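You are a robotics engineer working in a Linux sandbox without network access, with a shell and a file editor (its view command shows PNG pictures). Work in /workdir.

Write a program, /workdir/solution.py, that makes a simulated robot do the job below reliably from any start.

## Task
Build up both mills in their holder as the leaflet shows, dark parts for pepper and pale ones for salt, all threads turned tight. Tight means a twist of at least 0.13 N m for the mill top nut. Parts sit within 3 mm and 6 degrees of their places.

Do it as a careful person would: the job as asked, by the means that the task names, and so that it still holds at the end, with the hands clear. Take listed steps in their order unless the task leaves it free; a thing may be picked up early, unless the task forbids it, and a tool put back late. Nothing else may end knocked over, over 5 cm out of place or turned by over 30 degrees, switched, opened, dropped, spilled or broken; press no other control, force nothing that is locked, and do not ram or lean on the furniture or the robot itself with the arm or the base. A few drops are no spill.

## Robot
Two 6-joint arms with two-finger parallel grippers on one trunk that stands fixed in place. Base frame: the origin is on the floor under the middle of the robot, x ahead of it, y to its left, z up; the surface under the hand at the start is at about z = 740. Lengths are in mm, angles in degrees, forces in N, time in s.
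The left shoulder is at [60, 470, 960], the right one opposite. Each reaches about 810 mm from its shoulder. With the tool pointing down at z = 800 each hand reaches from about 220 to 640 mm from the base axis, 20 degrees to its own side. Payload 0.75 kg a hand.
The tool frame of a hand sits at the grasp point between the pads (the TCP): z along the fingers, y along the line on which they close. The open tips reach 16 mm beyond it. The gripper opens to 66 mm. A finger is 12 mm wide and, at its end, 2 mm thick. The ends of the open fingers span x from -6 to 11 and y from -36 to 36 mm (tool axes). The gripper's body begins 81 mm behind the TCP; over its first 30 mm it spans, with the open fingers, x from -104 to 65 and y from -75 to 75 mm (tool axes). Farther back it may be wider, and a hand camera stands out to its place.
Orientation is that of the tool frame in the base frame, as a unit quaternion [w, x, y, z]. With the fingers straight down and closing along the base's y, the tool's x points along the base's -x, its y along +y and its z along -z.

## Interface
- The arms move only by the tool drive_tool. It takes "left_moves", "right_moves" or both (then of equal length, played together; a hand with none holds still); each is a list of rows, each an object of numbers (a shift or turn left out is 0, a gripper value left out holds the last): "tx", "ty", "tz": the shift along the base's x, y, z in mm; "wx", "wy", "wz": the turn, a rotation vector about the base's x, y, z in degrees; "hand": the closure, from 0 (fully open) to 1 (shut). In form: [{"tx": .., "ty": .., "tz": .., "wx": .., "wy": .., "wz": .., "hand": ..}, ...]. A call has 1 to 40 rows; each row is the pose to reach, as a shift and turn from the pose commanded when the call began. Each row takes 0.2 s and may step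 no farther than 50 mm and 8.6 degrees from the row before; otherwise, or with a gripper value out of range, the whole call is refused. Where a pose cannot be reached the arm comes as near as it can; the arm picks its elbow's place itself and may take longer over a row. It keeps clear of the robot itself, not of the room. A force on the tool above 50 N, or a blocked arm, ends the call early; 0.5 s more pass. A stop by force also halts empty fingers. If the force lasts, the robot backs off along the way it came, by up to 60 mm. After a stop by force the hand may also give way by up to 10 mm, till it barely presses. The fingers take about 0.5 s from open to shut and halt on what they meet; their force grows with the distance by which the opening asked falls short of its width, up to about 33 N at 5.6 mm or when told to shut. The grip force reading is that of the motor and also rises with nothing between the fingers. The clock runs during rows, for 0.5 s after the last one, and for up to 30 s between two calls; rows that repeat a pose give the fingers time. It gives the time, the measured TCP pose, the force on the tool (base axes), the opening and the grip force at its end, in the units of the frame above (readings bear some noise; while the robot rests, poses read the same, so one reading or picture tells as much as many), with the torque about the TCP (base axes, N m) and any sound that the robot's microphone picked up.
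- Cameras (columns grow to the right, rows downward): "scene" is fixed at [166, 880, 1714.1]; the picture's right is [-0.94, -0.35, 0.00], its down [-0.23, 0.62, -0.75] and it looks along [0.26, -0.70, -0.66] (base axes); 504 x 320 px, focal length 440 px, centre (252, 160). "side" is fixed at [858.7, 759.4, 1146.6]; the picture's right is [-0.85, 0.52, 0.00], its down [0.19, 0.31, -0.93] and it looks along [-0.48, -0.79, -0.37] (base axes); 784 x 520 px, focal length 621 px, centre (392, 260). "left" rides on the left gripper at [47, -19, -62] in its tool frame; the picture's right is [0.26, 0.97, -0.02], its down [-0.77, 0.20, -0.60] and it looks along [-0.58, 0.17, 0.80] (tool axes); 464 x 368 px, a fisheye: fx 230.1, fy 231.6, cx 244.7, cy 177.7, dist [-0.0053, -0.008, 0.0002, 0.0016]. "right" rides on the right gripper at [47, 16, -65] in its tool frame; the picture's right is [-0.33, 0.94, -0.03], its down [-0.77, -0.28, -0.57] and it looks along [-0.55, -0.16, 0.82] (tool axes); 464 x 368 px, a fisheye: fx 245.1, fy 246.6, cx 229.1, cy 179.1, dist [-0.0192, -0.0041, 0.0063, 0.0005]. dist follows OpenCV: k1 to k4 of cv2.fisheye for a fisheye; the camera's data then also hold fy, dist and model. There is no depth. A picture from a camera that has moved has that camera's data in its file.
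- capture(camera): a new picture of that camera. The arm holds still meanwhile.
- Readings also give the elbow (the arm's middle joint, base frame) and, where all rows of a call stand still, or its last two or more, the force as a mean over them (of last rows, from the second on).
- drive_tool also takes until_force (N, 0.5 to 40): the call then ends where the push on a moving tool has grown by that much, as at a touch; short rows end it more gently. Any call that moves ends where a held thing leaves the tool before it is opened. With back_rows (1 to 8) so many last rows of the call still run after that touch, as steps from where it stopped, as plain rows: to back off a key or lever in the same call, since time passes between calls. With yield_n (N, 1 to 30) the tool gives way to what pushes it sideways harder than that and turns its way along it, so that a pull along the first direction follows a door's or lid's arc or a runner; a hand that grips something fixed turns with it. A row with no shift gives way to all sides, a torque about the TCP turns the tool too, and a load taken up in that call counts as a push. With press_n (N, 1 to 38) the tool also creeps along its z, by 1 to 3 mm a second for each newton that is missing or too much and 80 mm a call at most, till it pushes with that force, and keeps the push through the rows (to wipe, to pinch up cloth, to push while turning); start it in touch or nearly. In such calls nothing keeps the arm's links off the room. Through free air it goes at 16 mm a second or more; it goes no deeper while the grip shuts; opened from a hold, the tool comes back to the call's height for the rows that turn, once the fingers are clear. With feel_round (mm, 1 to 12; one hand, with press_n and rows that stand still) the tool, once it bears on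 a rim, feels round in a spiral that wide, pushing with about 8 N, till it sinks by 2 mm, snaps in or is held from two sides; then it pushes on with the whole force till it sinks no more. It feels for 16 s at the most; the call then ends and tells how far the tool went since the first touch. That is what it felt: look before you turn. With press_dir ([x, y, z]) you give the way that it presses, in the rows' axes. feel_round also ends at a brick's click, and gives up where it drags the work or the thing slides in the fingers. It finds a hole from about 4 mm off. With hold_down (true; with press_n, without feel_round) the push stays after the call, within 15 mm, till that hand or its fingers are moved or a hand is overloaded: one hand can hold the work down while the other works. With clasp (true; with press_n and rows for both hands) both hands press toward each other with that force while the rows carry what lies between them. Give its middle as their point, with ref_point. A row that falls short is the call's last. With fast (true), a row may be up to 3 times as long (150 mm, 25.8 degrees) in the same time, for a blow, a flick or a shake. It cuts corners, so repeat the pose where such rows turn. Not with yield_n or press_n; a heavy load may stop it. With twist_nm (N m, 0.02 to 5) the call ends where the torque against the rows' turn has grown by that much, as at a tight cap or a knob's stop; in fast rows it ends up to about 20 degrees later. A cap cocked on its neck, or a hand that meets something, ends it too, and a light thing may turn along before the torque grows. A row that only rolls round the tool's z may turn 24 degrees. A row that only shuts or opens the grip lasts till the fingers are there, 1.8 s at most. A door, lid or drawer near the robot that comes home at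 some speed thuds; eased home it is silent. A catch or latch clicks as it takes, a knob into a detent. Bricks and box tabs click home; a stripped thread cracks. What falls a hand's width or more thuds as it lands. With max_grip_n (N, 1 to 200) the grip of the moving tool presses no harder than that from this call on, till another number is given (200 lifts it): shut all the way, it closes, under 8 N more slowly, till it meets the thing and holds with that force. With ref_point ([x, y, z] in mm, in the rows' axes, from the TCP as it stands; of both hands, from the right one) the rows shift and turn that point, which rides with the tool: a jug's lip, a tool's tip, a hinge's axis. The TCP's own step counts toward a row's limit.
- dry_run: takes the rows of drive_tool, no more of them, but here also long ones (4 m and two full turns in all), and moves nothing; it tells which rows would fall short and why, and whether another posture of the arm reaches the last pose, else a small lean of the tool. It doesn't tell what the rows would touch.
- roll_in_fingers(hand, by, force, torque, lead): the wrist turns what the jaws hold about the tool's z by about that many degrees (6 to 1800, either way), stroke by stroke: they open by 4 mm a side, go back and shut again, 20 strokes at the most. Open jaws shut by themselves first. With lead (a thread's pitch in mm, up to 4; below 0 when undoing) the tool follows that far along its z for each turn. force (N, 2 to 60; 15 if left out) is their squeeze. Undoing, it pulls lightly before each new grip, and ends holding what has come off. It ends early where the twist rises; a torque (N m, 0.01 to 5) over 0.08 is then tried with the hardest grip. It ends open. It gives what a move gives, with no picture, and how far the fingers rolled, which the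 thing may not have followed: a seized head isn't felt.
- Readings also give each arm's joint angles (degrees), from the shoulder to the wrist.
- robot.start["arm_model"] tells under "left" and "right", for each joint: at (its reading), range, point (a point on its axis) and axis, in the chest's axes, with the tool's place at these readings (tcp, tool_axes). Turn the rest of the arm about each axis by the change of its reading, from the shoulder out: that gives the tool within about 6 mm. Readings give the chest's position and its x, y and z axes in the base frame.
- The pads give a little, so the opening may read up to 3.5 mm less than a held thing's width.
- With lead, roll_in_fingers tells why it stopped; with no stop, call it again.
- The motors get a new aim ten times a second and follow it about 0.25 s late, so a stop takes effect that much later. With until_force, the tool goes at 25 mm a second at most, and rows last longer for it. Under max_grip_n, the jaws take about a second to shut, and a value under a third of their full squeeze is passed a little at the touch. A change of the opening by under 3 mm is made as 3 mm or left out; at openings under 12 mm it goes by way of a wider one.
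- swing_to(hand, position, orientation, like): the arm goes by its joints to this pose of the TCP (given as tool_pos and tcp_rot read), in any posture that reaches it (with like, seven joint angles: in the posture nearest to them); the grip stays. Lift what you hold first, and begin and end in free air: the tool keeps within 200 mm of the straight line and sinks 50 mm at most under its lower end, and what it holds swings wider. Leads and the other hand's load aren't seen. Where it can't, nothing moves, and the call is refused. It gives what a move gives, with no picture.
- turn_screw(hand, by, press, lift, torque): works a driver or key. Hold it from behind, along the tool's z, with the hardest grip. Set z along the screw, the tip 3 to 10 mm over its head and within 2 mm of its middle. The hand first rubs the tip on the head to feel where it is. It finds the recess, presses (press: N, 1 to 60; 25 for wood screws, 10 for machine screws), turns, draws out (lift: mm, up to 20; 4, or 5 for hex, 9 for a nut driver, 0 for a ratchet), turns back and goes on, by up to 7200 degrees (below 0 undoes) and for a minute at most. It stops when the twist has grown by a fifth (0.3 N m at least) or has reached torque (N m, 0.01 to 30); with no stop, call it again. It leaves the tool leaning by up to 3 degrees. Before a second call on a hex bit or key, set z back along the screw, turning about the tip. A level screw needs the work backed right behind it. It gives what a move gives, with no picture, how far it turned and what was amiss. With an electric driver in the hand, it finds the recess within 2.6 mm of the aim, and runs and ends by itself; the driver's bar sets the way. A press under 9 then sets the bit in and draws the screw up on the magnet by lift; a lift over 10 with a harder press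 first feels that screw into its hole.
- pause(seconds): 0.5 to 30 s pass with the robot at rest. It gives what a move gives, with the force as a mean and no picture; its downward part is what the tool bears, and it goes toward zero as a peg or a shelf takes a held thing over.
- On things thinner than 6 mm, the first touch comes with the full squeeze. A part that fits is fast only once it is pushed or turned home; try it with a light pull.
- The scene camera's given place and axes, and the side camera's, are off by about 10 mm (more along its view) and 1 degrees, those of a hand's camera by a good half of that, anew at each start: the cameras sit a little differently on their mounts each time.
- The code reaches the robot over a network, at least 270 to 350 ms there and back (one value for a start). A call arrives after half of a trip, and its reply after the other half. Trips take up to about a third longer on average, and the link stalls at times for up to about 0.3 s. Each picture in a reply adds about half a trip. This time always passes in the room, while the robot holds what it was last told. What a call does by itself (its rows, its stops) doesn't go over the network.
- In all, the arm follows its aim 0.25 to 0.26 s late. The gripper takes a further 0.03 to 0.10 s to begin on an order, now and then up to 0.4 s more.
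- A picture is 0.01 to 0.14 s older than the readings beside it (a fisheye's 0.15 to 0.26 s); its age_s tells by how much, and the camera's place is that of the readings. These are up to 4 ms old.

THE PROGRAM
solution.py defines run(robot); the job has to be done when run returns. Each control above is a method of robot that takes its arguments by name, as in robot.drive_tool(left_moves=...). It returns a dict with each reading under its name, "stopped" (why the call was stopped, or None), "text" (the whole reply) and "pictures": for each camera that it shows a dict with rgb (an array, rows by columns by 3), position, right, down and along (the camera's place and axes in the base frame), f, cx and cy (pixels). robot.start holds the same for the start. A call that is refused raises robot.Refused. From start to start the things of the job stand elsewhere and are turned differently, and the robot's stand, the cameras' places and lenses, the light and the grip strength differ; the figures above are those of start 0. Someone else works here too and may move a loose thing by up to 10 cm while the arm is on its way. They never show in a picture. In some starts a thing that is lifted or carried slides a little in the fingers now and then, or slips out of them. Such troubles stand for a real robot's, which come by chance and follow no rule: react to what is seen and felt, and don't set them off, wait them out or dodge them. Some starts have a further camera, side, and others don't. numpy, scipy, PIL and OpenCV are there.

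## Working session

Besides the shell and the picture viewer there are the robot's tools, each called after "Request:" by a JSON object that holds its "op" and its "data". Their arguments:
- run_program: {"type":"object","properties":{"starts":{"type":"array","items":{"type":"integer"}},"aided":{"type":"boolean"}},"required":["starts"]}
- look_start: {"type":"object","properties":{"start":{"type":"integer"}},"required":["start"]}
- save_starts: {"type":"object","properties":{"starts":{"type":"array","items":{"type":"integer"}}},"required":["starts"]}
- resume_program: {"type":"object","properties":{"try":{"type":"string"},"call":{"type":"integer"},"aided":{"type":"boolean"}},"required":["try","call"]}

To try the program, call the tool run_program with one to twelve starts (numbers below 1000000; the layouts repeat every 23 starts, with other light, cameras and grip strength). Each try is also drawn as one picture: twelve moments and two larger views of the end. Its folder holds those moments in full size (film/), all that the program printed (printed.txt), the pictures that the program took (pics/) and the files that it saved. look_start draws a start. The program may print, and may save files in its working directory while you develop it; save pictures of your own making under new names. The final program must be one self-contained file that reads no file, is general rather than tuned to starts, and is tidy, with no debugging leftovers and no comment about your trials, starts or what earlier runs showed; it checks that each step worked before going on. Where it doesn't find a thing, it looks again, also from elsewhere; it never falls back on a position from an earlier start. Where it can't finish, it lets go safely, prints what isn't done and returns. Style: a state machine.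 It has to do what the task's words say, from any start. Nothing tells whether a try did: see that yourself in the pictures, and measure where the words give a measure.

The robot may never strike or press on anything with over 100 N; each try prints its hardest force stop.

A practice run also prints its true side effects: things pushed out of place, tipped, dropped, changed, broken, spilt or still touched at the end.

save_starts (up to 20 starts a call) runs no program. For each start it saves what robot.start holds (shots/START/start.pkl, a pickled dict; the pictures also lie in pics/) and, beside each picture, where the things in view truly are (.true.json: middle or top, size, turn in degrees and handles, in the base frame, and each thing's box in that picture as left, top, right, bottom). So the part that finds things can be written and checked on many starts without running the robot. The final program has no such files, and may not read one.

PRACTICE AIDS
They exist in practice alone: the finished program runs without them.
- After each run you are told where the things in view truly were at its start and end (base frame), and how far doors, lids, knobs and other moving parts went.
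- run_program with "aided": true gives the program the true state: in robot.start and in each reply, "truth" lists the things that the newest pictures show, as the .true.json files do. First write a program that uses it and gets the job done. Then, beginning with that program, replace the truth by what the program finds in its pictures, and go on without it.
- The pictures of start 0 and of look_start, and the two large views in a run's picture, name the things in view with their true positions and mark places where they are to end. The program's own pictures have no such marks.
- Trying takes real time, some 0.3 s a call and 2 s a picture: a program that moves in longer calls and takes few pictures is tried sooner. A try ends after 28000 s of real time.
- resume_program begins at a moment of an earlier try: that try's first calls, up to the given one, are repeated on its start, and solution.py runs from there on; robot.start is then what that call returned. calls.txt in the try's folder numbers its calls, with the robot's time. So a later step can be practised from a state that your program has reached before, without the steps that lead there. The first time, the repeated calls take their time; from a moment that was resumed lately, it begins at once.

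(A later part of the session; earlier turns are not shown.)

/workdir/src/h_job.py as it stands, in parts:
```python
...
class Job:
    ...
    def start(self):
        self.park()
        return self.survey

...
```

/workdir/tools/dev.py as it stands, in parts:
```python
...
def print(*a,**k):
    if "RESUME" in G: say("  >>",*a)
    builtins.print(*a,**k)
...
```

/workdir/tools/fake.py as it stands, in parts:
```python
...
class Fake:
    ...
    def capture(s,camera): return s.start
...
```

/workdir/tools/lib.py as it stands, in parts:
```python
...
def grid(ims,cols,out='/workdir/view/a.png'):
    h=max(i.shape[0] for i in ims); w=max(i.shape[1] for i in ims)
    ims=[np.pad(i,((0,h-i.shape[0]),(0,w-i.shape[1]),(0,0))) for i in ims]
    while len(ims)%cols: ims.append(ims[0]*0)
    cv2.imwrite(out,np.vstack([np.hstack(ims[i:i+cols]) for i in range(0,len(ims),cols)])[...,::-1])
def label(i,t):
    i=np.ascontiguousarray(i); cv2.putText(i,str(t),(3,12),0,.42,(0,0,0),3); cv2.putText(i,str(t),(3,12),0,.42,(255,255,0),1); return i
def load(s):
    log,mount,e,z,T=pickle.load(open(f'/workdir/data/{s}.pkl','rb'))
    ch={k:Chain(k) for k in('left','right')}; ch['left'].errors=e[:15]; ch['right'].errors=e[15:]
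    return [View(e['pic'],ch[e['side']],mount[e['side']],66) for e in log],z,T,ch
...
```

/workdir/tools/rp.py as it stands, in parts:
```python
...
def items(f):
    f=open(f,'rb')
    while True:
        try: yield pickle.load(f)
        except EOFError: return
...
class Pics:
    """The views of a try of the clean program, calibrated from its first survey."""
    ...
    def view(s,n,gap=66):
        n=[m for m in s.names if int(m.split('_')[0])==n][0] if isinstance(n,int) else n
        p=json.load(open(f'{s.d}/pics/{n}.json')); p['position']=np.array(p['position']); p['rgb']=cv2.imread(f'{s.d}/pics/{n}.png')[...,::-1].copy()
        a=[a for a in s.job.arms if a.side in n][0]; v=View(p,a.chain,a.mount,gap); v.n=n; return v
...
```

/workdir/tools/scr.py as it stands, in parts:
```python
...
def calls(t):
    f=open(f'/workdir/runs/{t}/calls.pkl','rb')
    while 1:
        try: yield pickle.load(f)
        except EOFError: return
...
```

Request:
{"op": "run_program", "data": {"starts": [108,109,110,111,112,113,114,115]}}

```text
start 108: the program ran to its end; ended at 2618 s after 1482 calls; force stops 0; side effects: none; picture: runs/055_start108/film.png
truly, at the start (base frame, mm): mill holder middle [503.0, -99.0, 745.0], turned 152.0 degrees; pepper grinder shaft middle [664.0, 82.0, 813.0], turned 139.0 degrees; pepper grinder ring middle [606.0, 177.0, 746.0], turned 4.0 degrees; mill spring middle [600.0, 330.0, 744.0], turned -10.0 degrees; pepper mill body middle [555.0, 72.0, 788.0], turned 18.0 degrees; shaft guide middle [473.0, 211.0, 747.0], turned 176.0 degrees; pepper mill head middle [616.0, 253.0, 756.0], turned -129.0 degrees; salt grinder shaft middle [624.0, -326.0, 813.0], turned 47.0 degrees; salt grinder ring middle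 [491.0, -265.0, 746.0], turned -1.0 degrees; mill spring middle [414.0, -444.0, 744.0], turned 32.0 degrees; salt mill body middle [591.0, -396.0, 788.0], turned -38.0 degrees; shaft guide middle [401.0, -364.0, 744.0], turned 97.0 degrees; salt mill head middle [571.0, -443.0, 756.0], turned 93.0 degrees; mill top nut middle [661.0, 126.0, 747.0], turned 87.0 degrees; mill top nut middle [510.0, -392.0, 747.0], turned -176.0 degrees; cruet middle [571.0, 769.0, 784.0], turned -97.0 degrees
truly, at the end (base frame, mm): mill holder middle [499.0, -100.0, 745.0], turned 151.0 degrees; pepper grinder shaft middle [542.0, -129.0, 819.0], turned 87.0 degrees; pepper grinder ring middle [542.0, -129.0, 759.0], turned -39.0 degrees; mill spring middle [542.0, -128.0, 779.0], turned -138.0 degrees; pepper mill body middle [543.0, -129.0, 801.0], turned -27.0 degrees; shaft guide middle [452.0, -79.0, 852.0], turned 164.0 degrees; pepper mill head middle [543.0, -129.0, 867.0], turned -144.0 degrees; salt grinder shaft middle [452.0, -80.0, 819.0], turned -152.0 degrees; salt grinder ring middle [452.0, -79.0, 759.0], turned 137.0 degrees; mill spring middle [451.0, -80.0, 779.0], turned 133.0 degrees; salt mill body middle [452.0, -79.0, 801.0], turned -9.0 degrees; shaft guide middle [542.0, -129.0, 852.0], turned 76.0 degrees; salt mill head middle [451.0, -79.0, 867.0], turned -148.0 degrees; mill top nut middle [452.0, -80.0, 893.0], turned -167.0 degrees; mill top nut middle [542.0, -129.0, 893.0], turned 94.0 degrees; parts board middle [532.0, -360.0, 742.0], turned -111.0 degrees
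pick: the ring isn't where it was
pepper nut: tight, the wrist read 0.36 N m
pick: the nut isn't in the fingers
salt nut: tight, the wrist read 0.39 N m
pepper mill: built up and tight
salt mill: built up and tight

start 109: the program ran to its end; ended at 3359 s after 1857 calls; force stops 0; side effects: none; picture: runs/055_start109/film.png
truly, at the start (base frame, mm): mill holder middle [595.0, -204.0, 760.0], turned -20.0 degrees; pepper grinder shaft middle [620.0, -345.0, 832.0], turned -131.0 degrees; pepper grinder ring middle [662.0, 93.0, 761.0], turned -143.0 degrees; mill spring middle [586.0, 41.0, 767.0], turned -119.0 degrees; pepper mill body middle [580.0, 263.0, 797.0], turned 86.0 degrees; shaft guide middle [507.0, 60.0, 762.0], turned 99.0 degrees; pepper mill head middle [575.0, 160.0, 771.0], turned 74.0 degrees; salt grinder shaft middle [642.0, -5.0, 832.0], turned -146.0 degrees; salt grinder ring middle [443.0, -273.0, 759.0], turned -124.0 degrees; mill spring middle [536.0, -304.0, 767.0], turned -62.0 degrees; salt mill body middle [494.0, -450.0, 805.0], turned -169.0 degrees; shaft guide middle [530.0, -399.0, 762.0], turned 84.0 degrees; salt mill head middle [470.0, -351.0, 771.0], turned 118.0 degrees; mill top nut middle [467.0, 192.0, 755.0], turned 91.0 degrees; mill top nut middle [578.0, -517.0, 762.0], turned -93.0 degrees; cruet middle [531.0, 712.0, 799.0], turned -94.0 degrees
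truly, at the end (base frame, mm): mill holder middle [320.0, -9.0, 760.0], turned -14.0 degrees; pepper grinder shaft middle [268.0, 9.0, 839.0], turned 40.0 degrees; pepper grinder ring middle [269.0, 8.0, 775.0], turned 143.0 degrees; mill spring middle [408.0, 84.0, 777.0], turned -56.0 degrees; pepper mill body middle [269.0, 9.0, 819.0], turned 13.0 degrees; shaft guide middle [268.0, 9.0, 873.0], turned 117.0 degrees; pepper mill head middle [268.0, 9.0, 889.0], turned 87.0 degrees; salt grinder shaft middle [404.0, 77.0, 781.0], turned 137.0 degrees; salt grinder ring middle [377.0, 19.0, 798.0], turned 132.0 degrees; mill spring middle [268.0, 9.0, 796.0], turned 83.0 degrees; salt mill body middle [395.0, 56.0, 787.0], turned 6.0 degrees; shaft guide middle [418.0, 104.0, 772.0], turned -89.0 degrees; salt mill head middle [424.0, 117.0, 769.0], turned -35.0 degrees; mill top nut middle [268.0, 9.0, 916.0], turned 15.0 degrees; mill top nut middle [438.0, 145.0, 760.0], turned 87.0 degrees; parts board middle [532.0, -399.0, 756.0], turned -100.0 degrees
pick: the head isn't where it was
pepper nut: tight, the wrist read 0.36 N m
regrip: the nut isn't where it was
check: the nut doesn't show on its mill
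the salt mill has come apart
check: the shaft doesn't show on its mill
check: the shaft doesn't show on its mill
check: the shaft doesn't show on its mill
check: the shaft doesn't show on its mill
pick: the shaft isn't where it was
pick: the shaft isn't where it was
pick: the shaft isn't where it was
pepper mill: built up and tight
salt mill: not done, still to be fitted: shaft, ring, spring, body, guide, head, nut
not done: the holder is 336 mm from its old place

start 110: the program ran to its end; ended at 3355 s after 1868 calls; force stops 0; side effects: none; picture: runs/055_start110/film.png
truly, at the start (base frame, mm): mill holder middle [557.0, -3.0, 745.0], turned -95.0 degrees; pepper grinder shaft middle [613.0, -179.0, 816.0], turned -76.0 degrees; pepper grinder ring middle [466.0, 240.0, 746.0], turned 15.0 degrees; mill spring middle [611.0, 389.0, 744.0], turned 121.0 degrees; pepper mill body middle [491.0, -356.0, 790.0], turned 99.0 degrees; shaft guide middle [487.0, 422.0, 739.0], turned 84.0 degrees; pepper mill head middle [612.0, -310.0, 756.0], turned 90.0 degrees; salt grinder shaft middle [585.0, 177.0, 816.0], turned -173.0 degrees; salt grinder ring middle [563.0, -252.0, 746.0], turned -25.0 degrees; mill spring middle [507.0, -131.0, 744.0], turned -170.0 degrees; salt mill body middle [504.0, 170.0, 790.0], turned 17.0 degrees; shaft guide middle [464.0, -271.0, 747.0], turned -104.0 degrees; salt mill head middle [494.0, 356.0, 756.0], turned 50.0 degrees; mill top nut middle [436.0, 186.0, 747.0], turned -140.0 degrees; mill top nut middle [648.0, -370.0, 741.0], turned 54.0 degrees; parts board middle [515.0, 253.0, 741.0], turned -96.0 degrees
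truly, at the end (base frame, mm): mill holder middle [335.0, 12.0, 745.0], turned -162.0 degrees; pepper grinder shaft middle [388.0, 24.0, 823.0], turned -104.0 degrees; pepper grinder ring middle [388.0, 24.0, 760.0], turned -59.0 degrees; mill spring middle [388.0, 24.0, 781.0], turned -13.0 degrees; pepper mill body middle [388.0, 24.0, 804.0], turned 148.0 degrees; shaft guide middle [389.0, 24.0, 858.0], turned 13.0 degrees; pepper mill head middle [389.0, 24.0, 873.0], turned 107.0 degrees; salt grinder shaft middle [285.0, -10.0, 823.0], turned -162.0 degrees; salt grinder ring middle [285.0, -10.0, 760.0], turned -35.0 degrees; mill spring middle [285.0, -9.0, 781.0], turned 175.0 degrees; salt mill body middle [285.0, -9.0, 804.0], turned -56.0 degrees; shaft guide middle [285.0, -10.0, 858.0], turned 95.0 degrees; salt mill head middle [285.0, -10.0, 873.0], turned -52.0 degrees; mill top nut middle [388.0, 24.0, 901.0], turned 130.0 degrees; mill top nut middle [332.0, 18.0, 754.0], turned -42.0 degrees; parts board middle [515.0, 253.0, 741.0], turned -96.0 degrees
check: the guide doesn't show on its mill
pepper nut: tight, the wrist read 0.34 N m
fetch: the fingers don't get round the cup
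survey: the holder isn't to be seen
survey: the holder isn't to be seen
survey: the holder isn't to be seen
fetch: the holder isn't where it should be
survey: the holder isn't to be seen
survey: the holder isn't to be seen
aim: the shaft isn't where it was
aim: the shaft isn't where it was
aim: the shaft isn't where it was
aim: the shaft isn't where it was
pepper mill: built up and tight
salt mill: not done, still to be fitted: nut
not done: the holder is 219 mm from its old place

start 111: the program ran to its end; ended at 2123 s after 1182 calls; force stops 0; side effects: none; picture: runs/055_start111/film.png
truly, at the start (base frame, mm): mill holder middle [537.0, -53.0, 749.0], turned -152.0 degrees; pepper grinder shaft middle [640.0, -216.0, 817.0], turned 25.0 degrees; pepper grinder ring middle [465.0, 169.0, 750.0], turned 170.0 degrees; mill spring middle [557.0, 263.0, 756.0], turned -137.0 degrees; pepper mill body middle [649.0, 316.0, 792.0], turned -16.0 degrees; shaft guide middle [660.0, 403.0, 743.0], turned -101.0 degrees; pepper mill head middle [541.0, -388.0, 759.0], turned 48.0 degrees; salt grinder shaft middle [634.0, 175.0, 817.0], turned 70.0 degrees; salt grinder ring middle [700.0, -250.0, 746.0], turned -29.0 degrees; mill spring middle [452.0, -324.0, 748.0], turned -37.0 degrees; salt mill body middle [616.0, -326.0, 792.0], turned 23.0 degrees; shaft guide middle [471.0, -235.0, 750.0], turned 163.0 degrees; salt mill head middle [491.0, 249.0, 759.0], turned 133.0 degrees; mill top nut middle [582.0, 399.0, 744.0], turned -176.0 degrees; mill top nut middle [586.0, -218.0, 751.0], turned -94.0 degrees; parts board middle [580.0, -294.0, 745.0], turned -79.0 degrees
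truly, at the end (base frame, mm): mill holder middle [319.0, 15.0, 749.0], turned -150.0 degrees; pepper grinder shaft middle [366.0, 37.0, 824.0], turned 30.0 degrees; pepper grinder ring middle [366.0, 37.0, 763.0], turned 141.0 degrees; mill spring middle [277.0, -15.0, 783.0], turned 150.0 degrees; pepper mill body middle [366.0, 38.0, 805.0], turned -75.0 degrees; shaft guide middle [367.0, 37.0, 857.0], turned 169.0 degrees; pepper mill head middle [541.0, -388.0, 759.0], turned 48.0 degrees; salt grinder shaft middle [276.0, -15.0, 824.0], turned 33.0 degrees; salt grinder ring middle [276.0, -15.0, 763.0], turned 46.0 degrees; mill spring middle [366.0, 37.0, 783.0], turned -22.0 degrees; salt mill body middle [276.0, -16.0, 805.0], turned 143.0 degrees; shaft guide middle [276.0, -15.0, 857.0], turned -92.0 degrees; salt mill head middle [491.0, 249.0, 759.0], turned 133.0 degrees; mill top nut middle [582.0, 399.0, 744.0], turned -176.0 degrees; mill top nut middle [586.0, -218.0, 751.0], turned -94.0 degrees; parts board middle [580.0, -294.0, 745.0], turned -79.0 degrees
pick: the guide isn't where it was
choose: a guide isn't to be seen
choose: a guide isn't to be seen
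choose: a guide isn't to be seen
choose: a guide isn't to be seen
choose: a guide isn't to be seen
choose: a guide isn't to be seen
choose: a guide isn't to be seen
choose: a guide isn't to be seen
pepper mill: not done, still to be fitted: guide, head, nut
salt mill: not done, still to be fitted: head, nut
not done: the holder is 228 mm from its old place

start 112: the program ran to its end; ended at 2164 s after 1245 calls; force stops 0; side effects: none; picture: runs/055_start112/film.png
truly, at the start (base frame, mm): mill holder middle [537.0, 50.0, 749.0], turned 9.0 degrees; pepper grinder shaft middle [595.0, 183.0, 816.0], turned 14.0 degrees; pepper grinder ring middle [422.0, 418.0, 742.0], turned -45.0 degrees; mill spring middle [519.0, 431.0, 748.0], turned -88.0 degrees; pepper mill body middle [555.0, 232.0, 791.0], turned -3.0 degrees; shaft guide middle [592.0, 386.0, 743.0], turned 26.0 degrees; pepper mill head middle [392.0, 265.0, 755.0], turned -33.0 degrees; salt grinder shaft middle [645.0, -220.0, 816.0], turned 180.0 degrees; salt grinder ring middle [481.0, -127.0, 746.0], turned 149.0 degrees; mill spring middle [580.0, -187.0, 755.0], turned 147.0 degrees; salt mill body middle [648.0, -340.0, 791.0], turned 129.0 degrees; shaft guide middle [544.0, -239.0, 750.0], turned 154.0 degrees; salt mill head middle [556.0, -332.0, 759.0], turned -71.0 degrees; mill top nut middle [463.0, 158.0, 751.0], turned 124.0 degrees; mill top nut middle [591.0, -294.0, 751.0], turned 88.0 degrees; parts board middle [523.0, 249.0, 745.0], turned -91.0 degrees
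truly, at the end (base frame, mm): mill holder middle [538.0, 51.0, 749.0], turned 10.0 degrees; pepper grinder shaft middle [487.0, 46.0, 823.0], turned 8.0 degrees; pepper grinder ring middle [486.0, 45.0, 763.0], turned -121.0 degrees; mill spring middle [486.0, 46.0, 782.0], turned -125.0 degrees; pepper mill body middle [486.0, 46.0, 804.0], turned -67.0 degrees; shaft guide middle [588.0, 64.0, 856.0], turned -38.0 degrees; pepper mill head middle [487.0, 45.0, 870.0], turned -99.0 degrees; salt grinder shaft middle [588.0, 64.0, 823.0], turned -174.0 degrees; salt grinder ring middle [587.0, 63.0, 763.0], turned 173.0 degrees; mill spring middle [588.0, 64.0, 782.0], turned -163.0 degrees; salt mill body middle [588.0, 64.0, 804.0], turned -161.0 degrees; shaft guide middle [487.0, 45.0, 856.0], turned 137.0 degrees; salt mill head middle [588.0, 64.0, 870.0], turned -95.0 degrees; mill top nut middle [588.0, 64.0, 896.0], turned -54.0 degrees; mill top nut middle [487.0, 46.0, 896.0], turned -84.0 degrees; parts board middle [523.0, 249.0, 745.0], turned -91.0 degrees
salt nut: tight, the wrist read 0.31 N m
pepper nut: tight, the wrist read 0.30 N m
pepper mill: built up and tight
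salt mill: built up and tight

start 113: the program ran to its end; ended at 2004 s after 1135 calls; force stops 0; side effects: none; picture: runs/055_start113/film.png
truly, at the start (base frame, mm): mill holder middle [543.0, -114.0, 758.0], turned 36.0 degrees; pepper grinder shaft middle [630.0, 53.0, 829.0], turned 46.0 degrees; pepper grinder ring middle [443.0, -315.0, 759.0], turned -75.0 degrees; mill spring middle [485.0, 279.0, 757.0], turned 169.0 degrees; pepper mill body middle [647.0, 281.0, 795.0], turned 125.0 degrees; shaft guide middle [520.0, 73.0, 759.0], turned -105.0 degrees; pepper mill head middle [563.0, 117.0, 769.0], turned 171.0 degrees; salt grinder shaft middle [615.0, -341.0, 829.0], turned -96.0 degrees; salt grinder ring middle [471.0, 11.0, 759.0], turned 166.0 degrees; mill spring middle [484.0, -312.0, 765.0], turned -26.0 degrees; salt mill body middle [626.0, -397.0, 803.0], turned -145.0 degrees; shaft guide middle [541.0, -373.0, 759.0], turned -149.0 degrees; salt mill head middle [416.0, -387.0, 769.0], turned 147.0 degrees; mill top nut middle [434.0, 98.0, 760.0], turned -78.0 degrees; mill top nut middle [531.0, -300.0, 760.0], turned 107.0 degrees; parts board middle [544.0, 111.0, 754.0], turned -82.0 degrees
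truly, at the end (base frame, mm): mill holder middle [542.0, -120.0, 758.0], turned 37.0 degrees; pepper grinder shaft middle [496.0, -149.0, 836.0], turned 32.0 degrees; pepper grinder ring middle [496.0, -149.0, 773.0], turned -8.0 degrees; mill spring middle [582.0, -83.0, 793.0], turned 109.0 degrees; pepper mill body middle [495.0, -150.0, 817.0], turned 87.0 degrees; shaft guide middle [582.0, -84.0, 871.0], turned -105.0 degrees; pepper mill head middle [496.0, -149.0, 886.0], turned 110.0 degrees; salt grinder shaft middle [582.0, -84.0, 836.0], turned -88.0 degrees; salt grinder ring middle [582.0, -83.0, 773.0], turned 111.0 degrees; mill spring middle [496.0, -150.0, 793.0], turned 5.0 degrees; salt mill body middle [582.0, -83.0, 817.0], turned -48.0 degrees; shaft guide middle [496.0, -149.0, 871.0], turned -142.0 degrees; salt mill head middle [582.0, -84.0, 886.0], turned 155.0 degrees; mill top nut middle [582.0, -84.0, 914.0], turned 28.0 degrees; mill top nut middle [496.0, -149.0, 914.0], turned 24.0 degrees; parts board middle [530.0, -399.0, 754.0], turned -97.0 degrees
pick: the ring isn't where it was
pepper nut: tight, the wrist read 0.29 N m
salt nut: tight, the wrist read 0.39 N m
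pepper mill: built up and tight
salt mill: built up and tight

start 114: the program ran to its end; ended at 1734 s after 1030 calls; force stops 0; side effects: none; picture: runs/055_start114/film.png
truly, at the start (base frame, mm): mill holder middle [575.0, -98.0, 747.0], turned 33.0 degrees; pepper grinder shaft middle [666.0, 94.0, 816.0], turned 75.0 degrees; pepper grinder ring middle [574.0, 170.0, 748.0], turned -156.0 degrees; mill spring middle [485.0, 318.0, 746.0], turned -57.0 degrees; pepper mill body middle [618.0, 335.0, 783.0], turned 165.0 degrees; shaft guide middle [631.0, -387.0, 748.0], turned -141.0 degrees; pepper mill head middle [484.0, 152.0, 757.0], turned 52.0 degrees; salt grinder shaft middle [693.0, -280.0, 816.0], turned 48.0 degrees; salt grinder ring middle [569.0, 71.0, 748.0], turned -27.0 degrees; mill spring middle [466.0, -396.0, 746.0], turned -23.0 degrees; salt mill body middle [686.0, -432.0, 791.0], turned -75.0 degrees; shaft guide middle [617.0, -299.0, 748.0], turned 126.0 degrees; salt mill head middle [566.0, -431.0, 757.0], turned -66.0 degrees; mill top nut middle [530.0, 338.0, 741.0], turned 37.0 degrees; mill top nut middle [532.0, -280.0, 749.0], turned -131.0 degrees; cruet middle [484.0, 773.0, 782.0], turned -89.0 degrees
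truly, at the end (base frame, mm): mill holder middle [573.0, -103.0, 747.0], turned 34.0 degrees; pepper grinder shaft middle [527.0, -129.0, 823.0], turned 90.0 degrees; pepper grinder ring middle [527.0, -128.0, 761.0], turned -166.0 degrees; mill spring middle [527.0, -129.0, 781.0], turned -75.0 degrees; pepper mill body middle [527.0, -128.0, 804.0], turned 50.0 degrees; shaft guide middle [527.0, -128.0, 857.0], turned -56.0 degrees; pepper mill head middle [526.0, -128.0, 872.0], turned -3.0 degrees; salt grinder shaft middle [614.0, -69.0, 823.0], turned 92.0 degrees; salt grinder ring middle [613.0, -68.0, 761.0], turned -41.0 degrees; mill spring middle [614.0, -69.0, 781.0], turned 103.0 degrees; salt mill body middle [613.0, -68.0, 804.0], turned -51.0 degrees; shaft guide middle [614.0, -69.0, 857.0], turned -155.0 degrees; salt mill head middle [614.0, -69.0, 872.0], turned 28.0 degrees; mill top nut middle [614.0, -69.0, 898.0], turned 73.0 degrees; mill top nut middle [527.0, -129.0, 898.0], turned 174.0 degrees; parts board middle [614.0, -342.0, 743.0], turned -93.0 degrees
salt nut: tight, the wrist read 0.33 N m
pepper nut: tight, the wrist read 0.28 N m
pepper mill: built up and tight
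salt mill: built up and tight

start 115: the program ran to its end; ended at 2141 s after 1270 calls; force stops 0; side effects: none; picture: runs/055_start115/film.png
truly, at the start (base frame, mm): mill holder middle [540.0, -107.0, 754.0], turned 165.0 degrees; pepper grinder shaft middle [628.0, 99.0, 821.0], turned -120.0 degrees; pepper grinder ring middle [652.0, 340.0, 747.0], turned 70.0 degrees; mill spring middle [560.0, 320.0, 753.0], turned -174.0 degrees; pepper mill body middle [623.0, 160.0, 796.0], turned 171.0 degrees; shaft guide middle [497.0, 309.0, 748.0], turned -6.0 degrees; pepper mill head middle [532.0, -421.0, 764.0], turned 67.0 degrees; salt grinder shaft middle [608.0, -264.0, 821.0], turned -167.0 degrees; salt grinder ring middle [411.0, -219.0, 747.0], turned -139.0 degrees; mill spring middle [661.0, -253.0, 753.0], turned 31.0 degrees; salt mill body middle [521.0, -324.0, 796.0], turned 31.0 degrees; shaft guide middle [620.0, -449.0, 752.0], turned 134.0 degrees; salt mill head middle [531.0, 159.0, 764.0], turned 104.0 degrees; mill top nut middle [443.0, 285.0, 749.0], turned 145.0 degrees; mill top nut middle [480.0, -268.0, 756.0], turned -58.0 degrees; cruet middle [506.0, 791.0, 795.0], turned -93.0 degrees
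truly, at the end (base frame, mm): mill holder middle [538.0, -112.0, 754.0], turned 165.0 degrees; pepper grinder shaft middle [586.0, -130.0, 828.0], turned 100.0 degrees; pepper grinder ring middle [586.0, -130.0, 768.0], turned -5.0 degrees; mill spring middle [487.0, -103.0, 787.0], turned 104.0 degrees; pepper mill body middle [587.0, -129.0, 809.0], turned 157.0 degrees; shaft guide middle [488.0, -103.0, 861.0], turned -120.0 degrees; pepper mill head middle [586.0, -129.0, 875.0], turned 52.0 degrees; salt grinder shaft middle [487.0, -103.0, 828.0], turned -19.0 degrees; salt grinder ring middle [487.0, -102.0, 768.0], turned -65.0 degrees; mill spring middle [586.0, -129.0, 787.0], turned 88.0 degrees; salt mill body middle [488.0, -103.0, 809.0], turned 120.0 degrees; shaft guide middle [587.0, -129.0, 861.0], turned -83.0 degrees; salt mill head middle [488.0, -102.0, 875.0], turned 40.0 degrees; mill top nut middle [487.0, -103.0, 901.0], turned -77.0 degrees; mill top nut middle [586.0, -130.0, 901.0], turned -42.0 degrees; parts board middle [540.0, -334.0, 750.0], turned -86.0 degrees
pick: the guide isn't where it was
salt nut: tight, the wrist read 0.28 N m
pepper nut: tight, the wrist read 0.26 N m
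pepper mill: built up and tight
salt mill: built up and tight
```

```bash
cd /workdir/tools; sed -n 66,120p rp.py | cut -c1-260; grep -n "def " lib.py | cut -c1-200; cd ../runs/055_start109; ls; ls pics | wc -l; ls pics | head -4; sed -n 1,3p calls.txt | cut -c1-300; grep -n "twist_nm" calls.txt | cut -c1-100
```

```text
class Pics:
    """The views of a try of the clean program, calibrated from its first survey."""
    def __init__(s,t):
        s.d=folder(t); n=s.d.split('start')[-1]
        class R: start=pickle.load(open(f'/workdir/shots/{n}/start.pkl','rb'))
        s.job=Job(R); s.names=sorted((os.path.basename(p)[:-4] for p in glob.glob(s.d+'/pics/*.png')),key=lambda n:int(n.split('_')[0]))[4:]
        f=f'/workdir/data/cal_{t}.pkl'; ch=[a.chain for a in s.job.arms]
        if not os.path.exists(f):
            V=[s.view(n) for n in s.names[:28]]; z=TABLE
            for _ in range(2): z,k=calibrate(ch,V,z)
            pickle.dump(([c.errors for c in ch],z),open(f,'wb'))
        E,s.job.table=pickle.load(open(f,'rb'))
        for c,e in zip(ch,E): c.errors=e
    def view(s,n,gap=66):
        n=[m for m in s.names if int(m.split('_')[0])==n][0] if isinstance(n,int) else n
        p=json.load(open(f'{s.d}/pics/{n}.json')); p['position']=np.array(p['position']); p['rgb']=cv2.imread(f'{s.d}/pics/{n}.png')[...,::-1].copy()
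        a=[a for a in s.job.arms if a.side in n][0]; v=View(p,a.chain,a.mount,gap); v.n=n; return v
if __name__=='__main__':
    job,state=job_at(sys.argv[1],int(sys.argv[2])); real=lib.fit
    if len(sys.argv)>3: job.robot.upto=int(sys.argv[3])
    if len(sys.argv)>4: exec(sys.argv[4])
    def fake(th,views,*a,**k):
        if job.robot.upto: return real(th,views,*a,**k)
        real(copy.copy(th),views,*a,**k); th.margin=.5; return th
    lib.fit=fake; o=[]
    try:
        while state and len(o)<150: o.append(state.__name__); state=job.step(state) if hasattr(job,'step') else state()
    finally: print(*o,job.robot.n)
5:def grid(ims,cols,out='/workdir/view/a.png'):
10:def label(i,t):
12:def load(s):
16:def have(): return sorted(int(os.path.basename(f)[:-4]) for f in glob.glob('/workdir/data/[0-9]*.pkl'))
17:def crop(v,th,size=300,r=None,draw=True,others=(),at=None,flip=True):
25:def kind_of(n): return next((k for k in('guide','shaft','spring','ring','body','head','nut','holder') if k in n),None)
26:def truths(s,V,z,T):
43:def rz_map(pairs,rs,zs,hexa=False,px=3):
58:def closeups():
calls.txt
film
film.png
pics
printed.txt
solution.py
860
000_left.json
000_left.png
000_right.json
000_right.png
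1 1.0 s swing_to
2 4.5 s drive_tool
3 5.6 s swing_to
```

```bash
ls -la --time-style=full-iso /workdir/runs/055_*/film.png /workdir/solution.py | cut -c24-; cd /workdir/runs/055_start111; tail -3 calls.txt; ls pics | sort -n | tail -2; ls /workdir/shots | tr '\n' ' '
```

```text
t 1516575 1970-01-01 00:00:00.000000000 +0000 /workdir/runs/055_start108/film.png
t 1527038 1970-01-01 00:00:00.000000000 +0000 /workdir/runs/055_start109/film.png
t 1563321 1970-01-01 00:00:00.000000000 +0000 /workdir/runs/055_start110/film.png
t 1480901 1970-01-01 00:00:00.000000000 +0000 /workdir/runs/055_start111/film.png
t 1571110 1970-01-01 00:00:00.000000000 +0000 /workdir/runs/055_start112/film.png
t 1557966 1970-01-01 00:00:00.000000000 +0000 /workdir/runs/055_start113/film.png
t 1549169 1970-01-01 00:00:00.000000000 +0000 /workdir/runs/055_start114/film.png
t 1572573 1970-01-01 00:00:00.000000000 +0000 /workdir/runs/055_start115/film.png
t  106416 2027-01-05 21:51:15.653593083 +0000 /workdir/solution.py
1180 2120.9 s drive_tool
1181 2122.0 s swing_to
1182 2123.2 s drive_tool
1239_right.json
1239_right.png
0 1 10 101 105 106 11 12 13 14 16 17 18 19 2 20 21 22 23 24 25 26 27 28 3 300 301 302 304 305 306 307 308 309 310 311 312 313 315 316 317 318 319 320 321 38 5 6 7 8 9 
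```

Request:
{"op": "save_starts", "data": {"starts": [109,110,111]}}

```text
shots/109: start.pkl, pics/000_scene.true.json, pics/000_right.true.json, pics/000_left.true.json, pics/000_side.true.json
shots/110: start.pkl, pics/000_scene.true.json, pics/000_right.true.json, pics/000_left.true.json, pics/000_side.true.json
shots/111: start.pkl, pics/000_scene.true.json, pics/000_right.true.json, pics/000_left.true.json, pics/000_side.true.json
```

```bash
cd /workdir/tools; ./py <<'E'
P=Pics('055_start109')
o=[];last=0
for n in P.names:
    k=int(n.split('_')[0])
    if 950<k<1330:
        p=json.load(open(f'{P.d}/pics/{n}.json'))['position']
        o.append(f"{n[:len(str(k))+2]}({p[0]:.0f},{p[1]:.0f},{p[2]:.0f})")
print(*o)
E
cd ../runs/055_start109; cat printed.txt | head -5; ls film
```

```text
952_l(292,-34,997) 1004_l(291,-38,998) 1048_l(289,-35,993) 1063_l(212,87,1006) 1065_l(236,100,1007) 1070_r(535,-563,917) 1072_r(569,-561,880) 1080_r(570,-566,879) 1083_r(397,9,1021) 1085_r(427,-41,1015) 1101_r(413,20,1001) 1103_r(412,20,1001) 1108_r(424,6,997) 1119_r(424,3,998) 1129_r(424,2,993) 1139_r(424,4,991) 1149_r(425,3,995) 1201_r(423,4,1003) 1254_r(424,0,1001) 1306_r(423,-1,999)
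pick: the head isn't where it was
pepper nut: tight, the wrist read 0.36 N m
regrip: the nut isn't where it was
check: the nut doesn't show on its mill
the salt mill has come apart
00_0s.png
01_48s.png
02_178s.png
03_284s.png
04_442s.png
05_835s.png
06_1029s.png
07_1427s.png
08_1755s.png
09_2157s.png
10_3060s.png
11_3359s.png
```

```bash
cd /workdir/tools; ./py <<'E'
P=Pics('055_start109')
o=[];ims=[]
for n in P.names:
    k=int(n.split('_')[0])
    if 1306<=k<1520:
        p=json.load(open(f'{P.d}/pics/{n}.json'))['position']
        o.append(f"{n[:len(str(k))+2]}({p[0]:.0f},{p[1]:.0f},{p[2]:.0f})")
        if len(ims)<20: ims.append(label(cv2.resize(P.view(n).rgb,None,fx=.8,fy=.8),n))
print(*o[:26]); grid(ims,5)
E
```

```text
1306_r(423,-1,999) 1357_r(420,-2,1002) 1362_r(327,-99,1006) 1365_r(303,-84,1006) 1371_l(298,352,1052) 1373_l(504,497,1027) 1375_l(548,496,1042) 1377_l(600,171,1060) 1379_l(590,121,1064) 1382_l(353,343,1025) 1384_l(258,385,1019) 1386_l(393,62,1027) 1388_l(490,75,1039) 1390_l(496,72,1044) 1392_l(280,10,1048) 1394_l(616,299,1052) 1396_l(592,428,1055) 1398_l(591,404,1044) 1402_r(295,-356,1050) 1404_r(492,-512,1026) 1406_r(533,-515,1047) 1408_r(607,-188,1057) 1410_r(591,-136,1057) 1413_r(352,-339,1029) 1415_r(249,-385,1021) 1417_r(397,-72,1033)
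```

View /workdir/view/a.png

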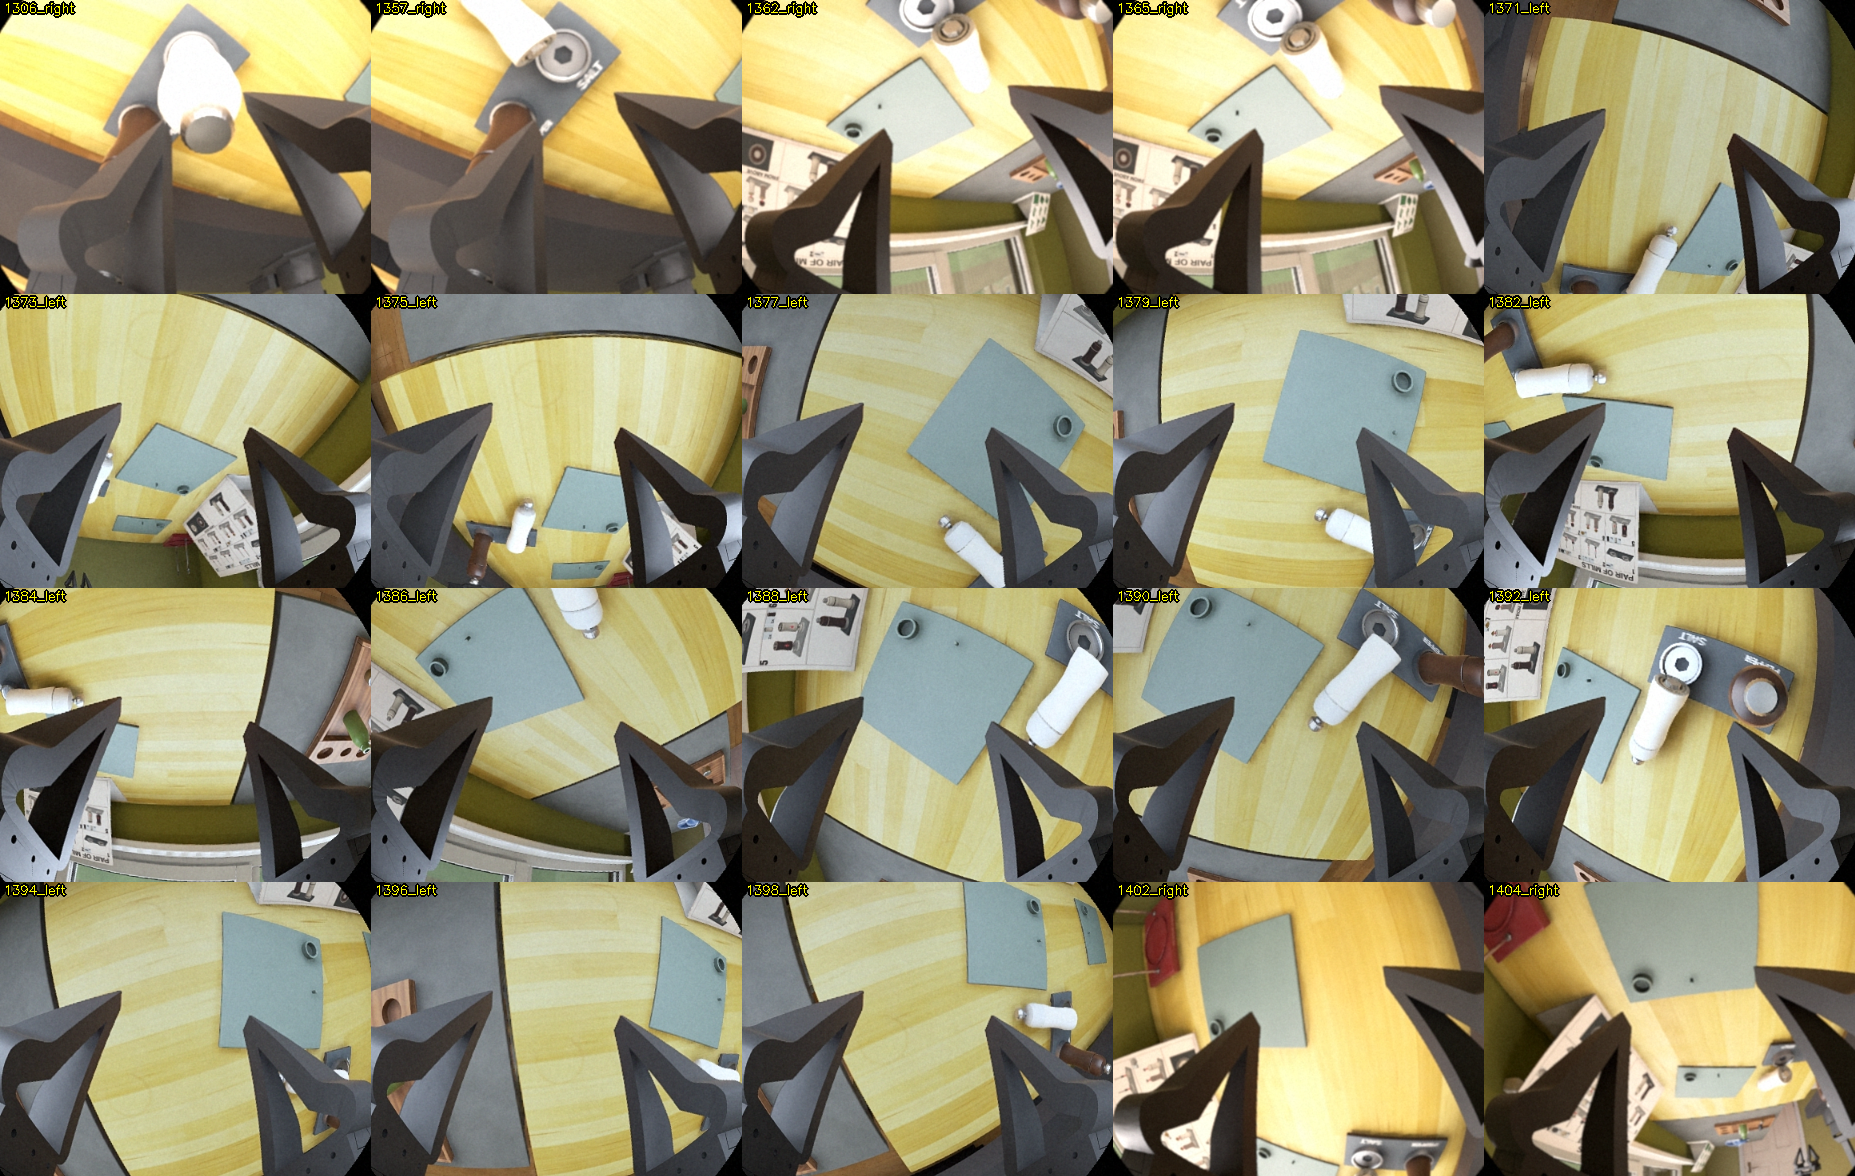

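```bash
cd /workdir/tools; cat > t_cap.py <<'E'
from rp import *
def capmap(t):
    P=Pics(t); C=[l.split() for l in open(P.d+'/calls.txt')]; caps=[c for c in C if c[3]=='capture']
    assert len(caps)==len(P.names),(len(caps),len(P.names))
    return P,{int(c[0]):n for c,n in zip(caps,P.names)},C
def listing(t,a,b):
    P,M,C=capmap(t); o=[]
    for c,n in M.items():
        if a<=c<=b:
            p=json.load(open(f'{P.d}/pics/{n}.json'))['position']; o.append(f"{c}{n.split('_')[1][0]}({p[0]:.0f},{p[1]:.0f},{p[2]:.0f})")
    print(*o)
E
./py <<'E'
from t_cap import *
P,M,C=capmap('055_start109')
print({n:c for c,n in M.items() if n[:4] in('1149','1201','1254','1306','1357')})
c=[c for c,n in M.items() if n[:4]=='1306'][0]
print([(x[0],round(float(x[1])-float(y[1]),1)) for y,x in zip(C[c-2:c+54],C[c-1:c+54])])
for t in ('055_start110','055_start111'):
    P,M,C=capmap(t); print(t,[x[0] for x in C if x[3]=='swing_to'])
E
```

```text
{'1149_right': 1087, '1201_right': 1138, '1254_right': 1190, '1306_right': 1241, '1357_right': 1292}
[('1241', 0.3), ('1242', 1.2), ('1243', 1.1), ('1244', 1.0), ('1245', 2.0), ('1246', 1.2), ('1247', 1.0), ('1248', 1.1), ('1249', 1.1), ('1250', 1.0), ('1251', 1.2), ('1252', 1.7), ('1253', 1.6), ('1254', 1.7), ('1255', 1.6), ('1256', 1.6), ('1257', 1.7), ('1258', 1.6), ('1259', 1.6), ('1260', 1.6), ('1261', 1.6), ('1262', 1.7), ('1263', 1.6), ('1264', 1.7), ('1265', 1.5), ('1266', 1.8), ('1267', 1.6), ('1268', 1.6), ('1269', 1.7), ('1270', 1.6), ('1271', 1.7), ('1272', 1.7), ('1273', 1.7), ('1274', 1.8), ('1275', 1.7), ('1276', 1.6), ('1277', 1.7), ('1278', 1.6), ('1279', 1.6), ('1280', 1.7), ('1281', 1.7), ('1282', 1.6), ('1283', 1.6), ('1284', 1.6), ('1285', 1.6), ('1286', 1.7), ('1287', 1.8), ('1288', 1.1), ('1289', 1.4), ('1290', 1.2), ('1291',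 4.0), ('1292', 0.4), ('1293', 1.3), ('1294', 2.1), ('1295', 4.9)]
055_start110 ['1', '3', '515', '517', '869', '872', '936', '938', '1002', '1004', '1068', '1070', '1137', '1139', '1203', '1205', '1269', '1271', '1366', '1368', '1482', '1484', '1579', '1581', '1674', '1676', '1772', '1774', '1865', '1867']
055_start111 ['1', '3', '651', '653', '717', '719', '783', '785', '849', '851', '915', '917', '981', '983', '1047', '1049', '1113', '1115', '1179', '1181']
```

```bash
cd /workdir; cat > solution.py <<'E'
def run(robot):
    print({k:v for k,v in robot.start.items() if k.startswith('right')})
    for c in ('right','scene'):
        r=robot.capture(camera=c)
    print([(t['name'],t['centre'],t.get('tilt')) for t in r.get('truth') or [] if 'salt' in t['name'] or 'nut' in t['name']])
E
```

```text
(no output)
```

Request:
{"op": "resume_program", "data": {"try": "055_start109", "call": 1287, "aided": true}}

```text
start 109: the program ran to its end; ended at 2137 s after 2 calls; force stops 0; side effects: mills knob salt is still touched; picture: runs/057_start109/film.png
truly, at the start (base frame, mm): mill holder middle [595.0, -204.0, 760.0], turned -20.0 degrees; pepper grinder shaft middle [620.0, -345.0, 832.0], turned -131.0 degrees; pepper grinder ring middle [662.0, 93.0, 761.0], turned -143.0 degrees; mill spring middle [586.0, 41.0, 767.0], turned -119.0 degrees; pepper mill body middle [580.0, 263.0, 797.0], turned 86.0 degrees; shaft guide middle [507.0, 60.0, 762.0], turned 99.0 degrees; pepper mill head middle [575.0, 160.0, 771.0], turned 74.0 degrees; salt grinder shaft middle [642.0, -5.0, 832.0], turned -146.0 degrees; salt grinder ring middle [443.0, -273.0, 759.0], turned -124.0 degrees; mill spring middle [536.0, -304.0, 767.0], turned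 -62.0 degrees; salt mill body middle [494.0, -450.0, 805.0], turned -169.0 degrees; shaft guide middle [530.0, -399.0, 762.0], turned 84.0 degrees; salt mill head middle [470.0, -351.0, 771.0], turned 118.0 degrees; mill top nut middle [467.0, 192.0, 755.0], turned 91.0 degrees; mill top nut middle [578.0, -517.0, 762.0], turned -93.0 degrees; cruet middle [531.0, 712.0, 799.0], turned -94.0 degrees
truly, at the end (base frame, mm): mill holder middle [320.0, -9.0, 760.0], turned -14.0 degrees; pepper grinder shaft middle [268.0, 9.0, 839.0], turned 40.0 degrees; pepper grinder ring middle [269.0, 8.0, 775.0], turned 143.0 degrees; mill spring middle [372.0, -18.0, 803.0], turned 115.0 degrees; pepper mill body middle [269.0, 9.0, 819.0], turned 13.0 degrees; shaft guide middle [268.0, 9.0, 873.0], turned 117.0 degrees; pepper mill head middle [268.0, 9.0, 889.0], turned 87.0 degrees; salt grinder shaft middle [372.0, -20.0, 846.0], turned -156.0 degrees; salt grinder ring middle [372.0, -19.0, 779.0], turned -129.0 degrees; mill spring middle [268.0, 9.0, 796.0], turned 83.0 degrees; salt mill body middle [372.0, -19.0, 822.0], turned -77.0 degrees; shaft guide middle [371.0, -20.0, 876.0], turned 85.0 degrees; salt mill head middle [370.0, -20.0, 891.0], turned 29.0 degrees; mill top nut middle [268.0, 9.0, 916.0], turned 15.0 degrees; mill top nut middle [370.0, -20.0, 924.0], turned -120.0 degrees; parts board middle [597.0, 88.0, 756.0], turned -113.0 degrees
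{'right_tool_pos': [373.2, -28.7, 937.4], 'right_tcp_rot': [-0.006, 0.827, 0.561, -0.029], 'right_contact_force': [3.8, 4.7, -1.1], 'right_moment': [-0.1, -0.01, 0.0], 'right_finger_gap': 23.7, 'right_finger_force': 14.0, 'right_joint angles': [54.0, 44.0, 0.0, 45.5, 1.8, 93.4, 165.6], 'right_elbow': [208.0, -266.9, 1133.9], "right joints allow a turn about the tool's z of": [0.0, -340.0]}
[('salt grinder shaft', [372.0, -20.0, 846.0], 1), ('salt grinder ring', [372.0, -19.0, 779.0], 2), ('salt mill body', [372.0, -19.0, 822.0], 2), ('salt mill head', [370.0, -20.0, 891.0], 2), ('mill top nut', [268.0, 9.0, 916.0], 0), ('mill top nut', [370.0, -20.0, 924.0], 1)]
```

```bash
cd /workdir/tools; ./py <<'E'
from t_cap import *
listing('055_start111',545,660)
P,M,C=capmap('055_start111')
ims=[label(cv2.resize(P.view(n).rgb,None,fx=.8,fy=.8),str(c)) for c,n in M.items() if 560<=c<=651][-20:]
grid(ims,5)
E
```

```text
546r(468,-110,861) 548r(447,-143,830) 556r(455,-160,834) 558r(234,-80,965) 560r(185,-33,966) 582r(231,-102,953) 584r(204,-88,953) 589l(560,377,866) 591l(590,352,840) 599l(599,357,838) 602l(297,74,974) 604l(358,108,976) 626l(294,99,942) 628l(317,118,942) 630l(328,143,962) 632l(307,112,932) 635l(377,-54,972) 637l(296,-19,963) 639l(283,66,964) 641l(350,119,966) 643l(433,85,969) 645l(445,0,976) 648l(326,144,962) 650l(305,112,934) 656l(304,354,1056) 658l(509,515,1029) 660l(553,500,1036)
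```

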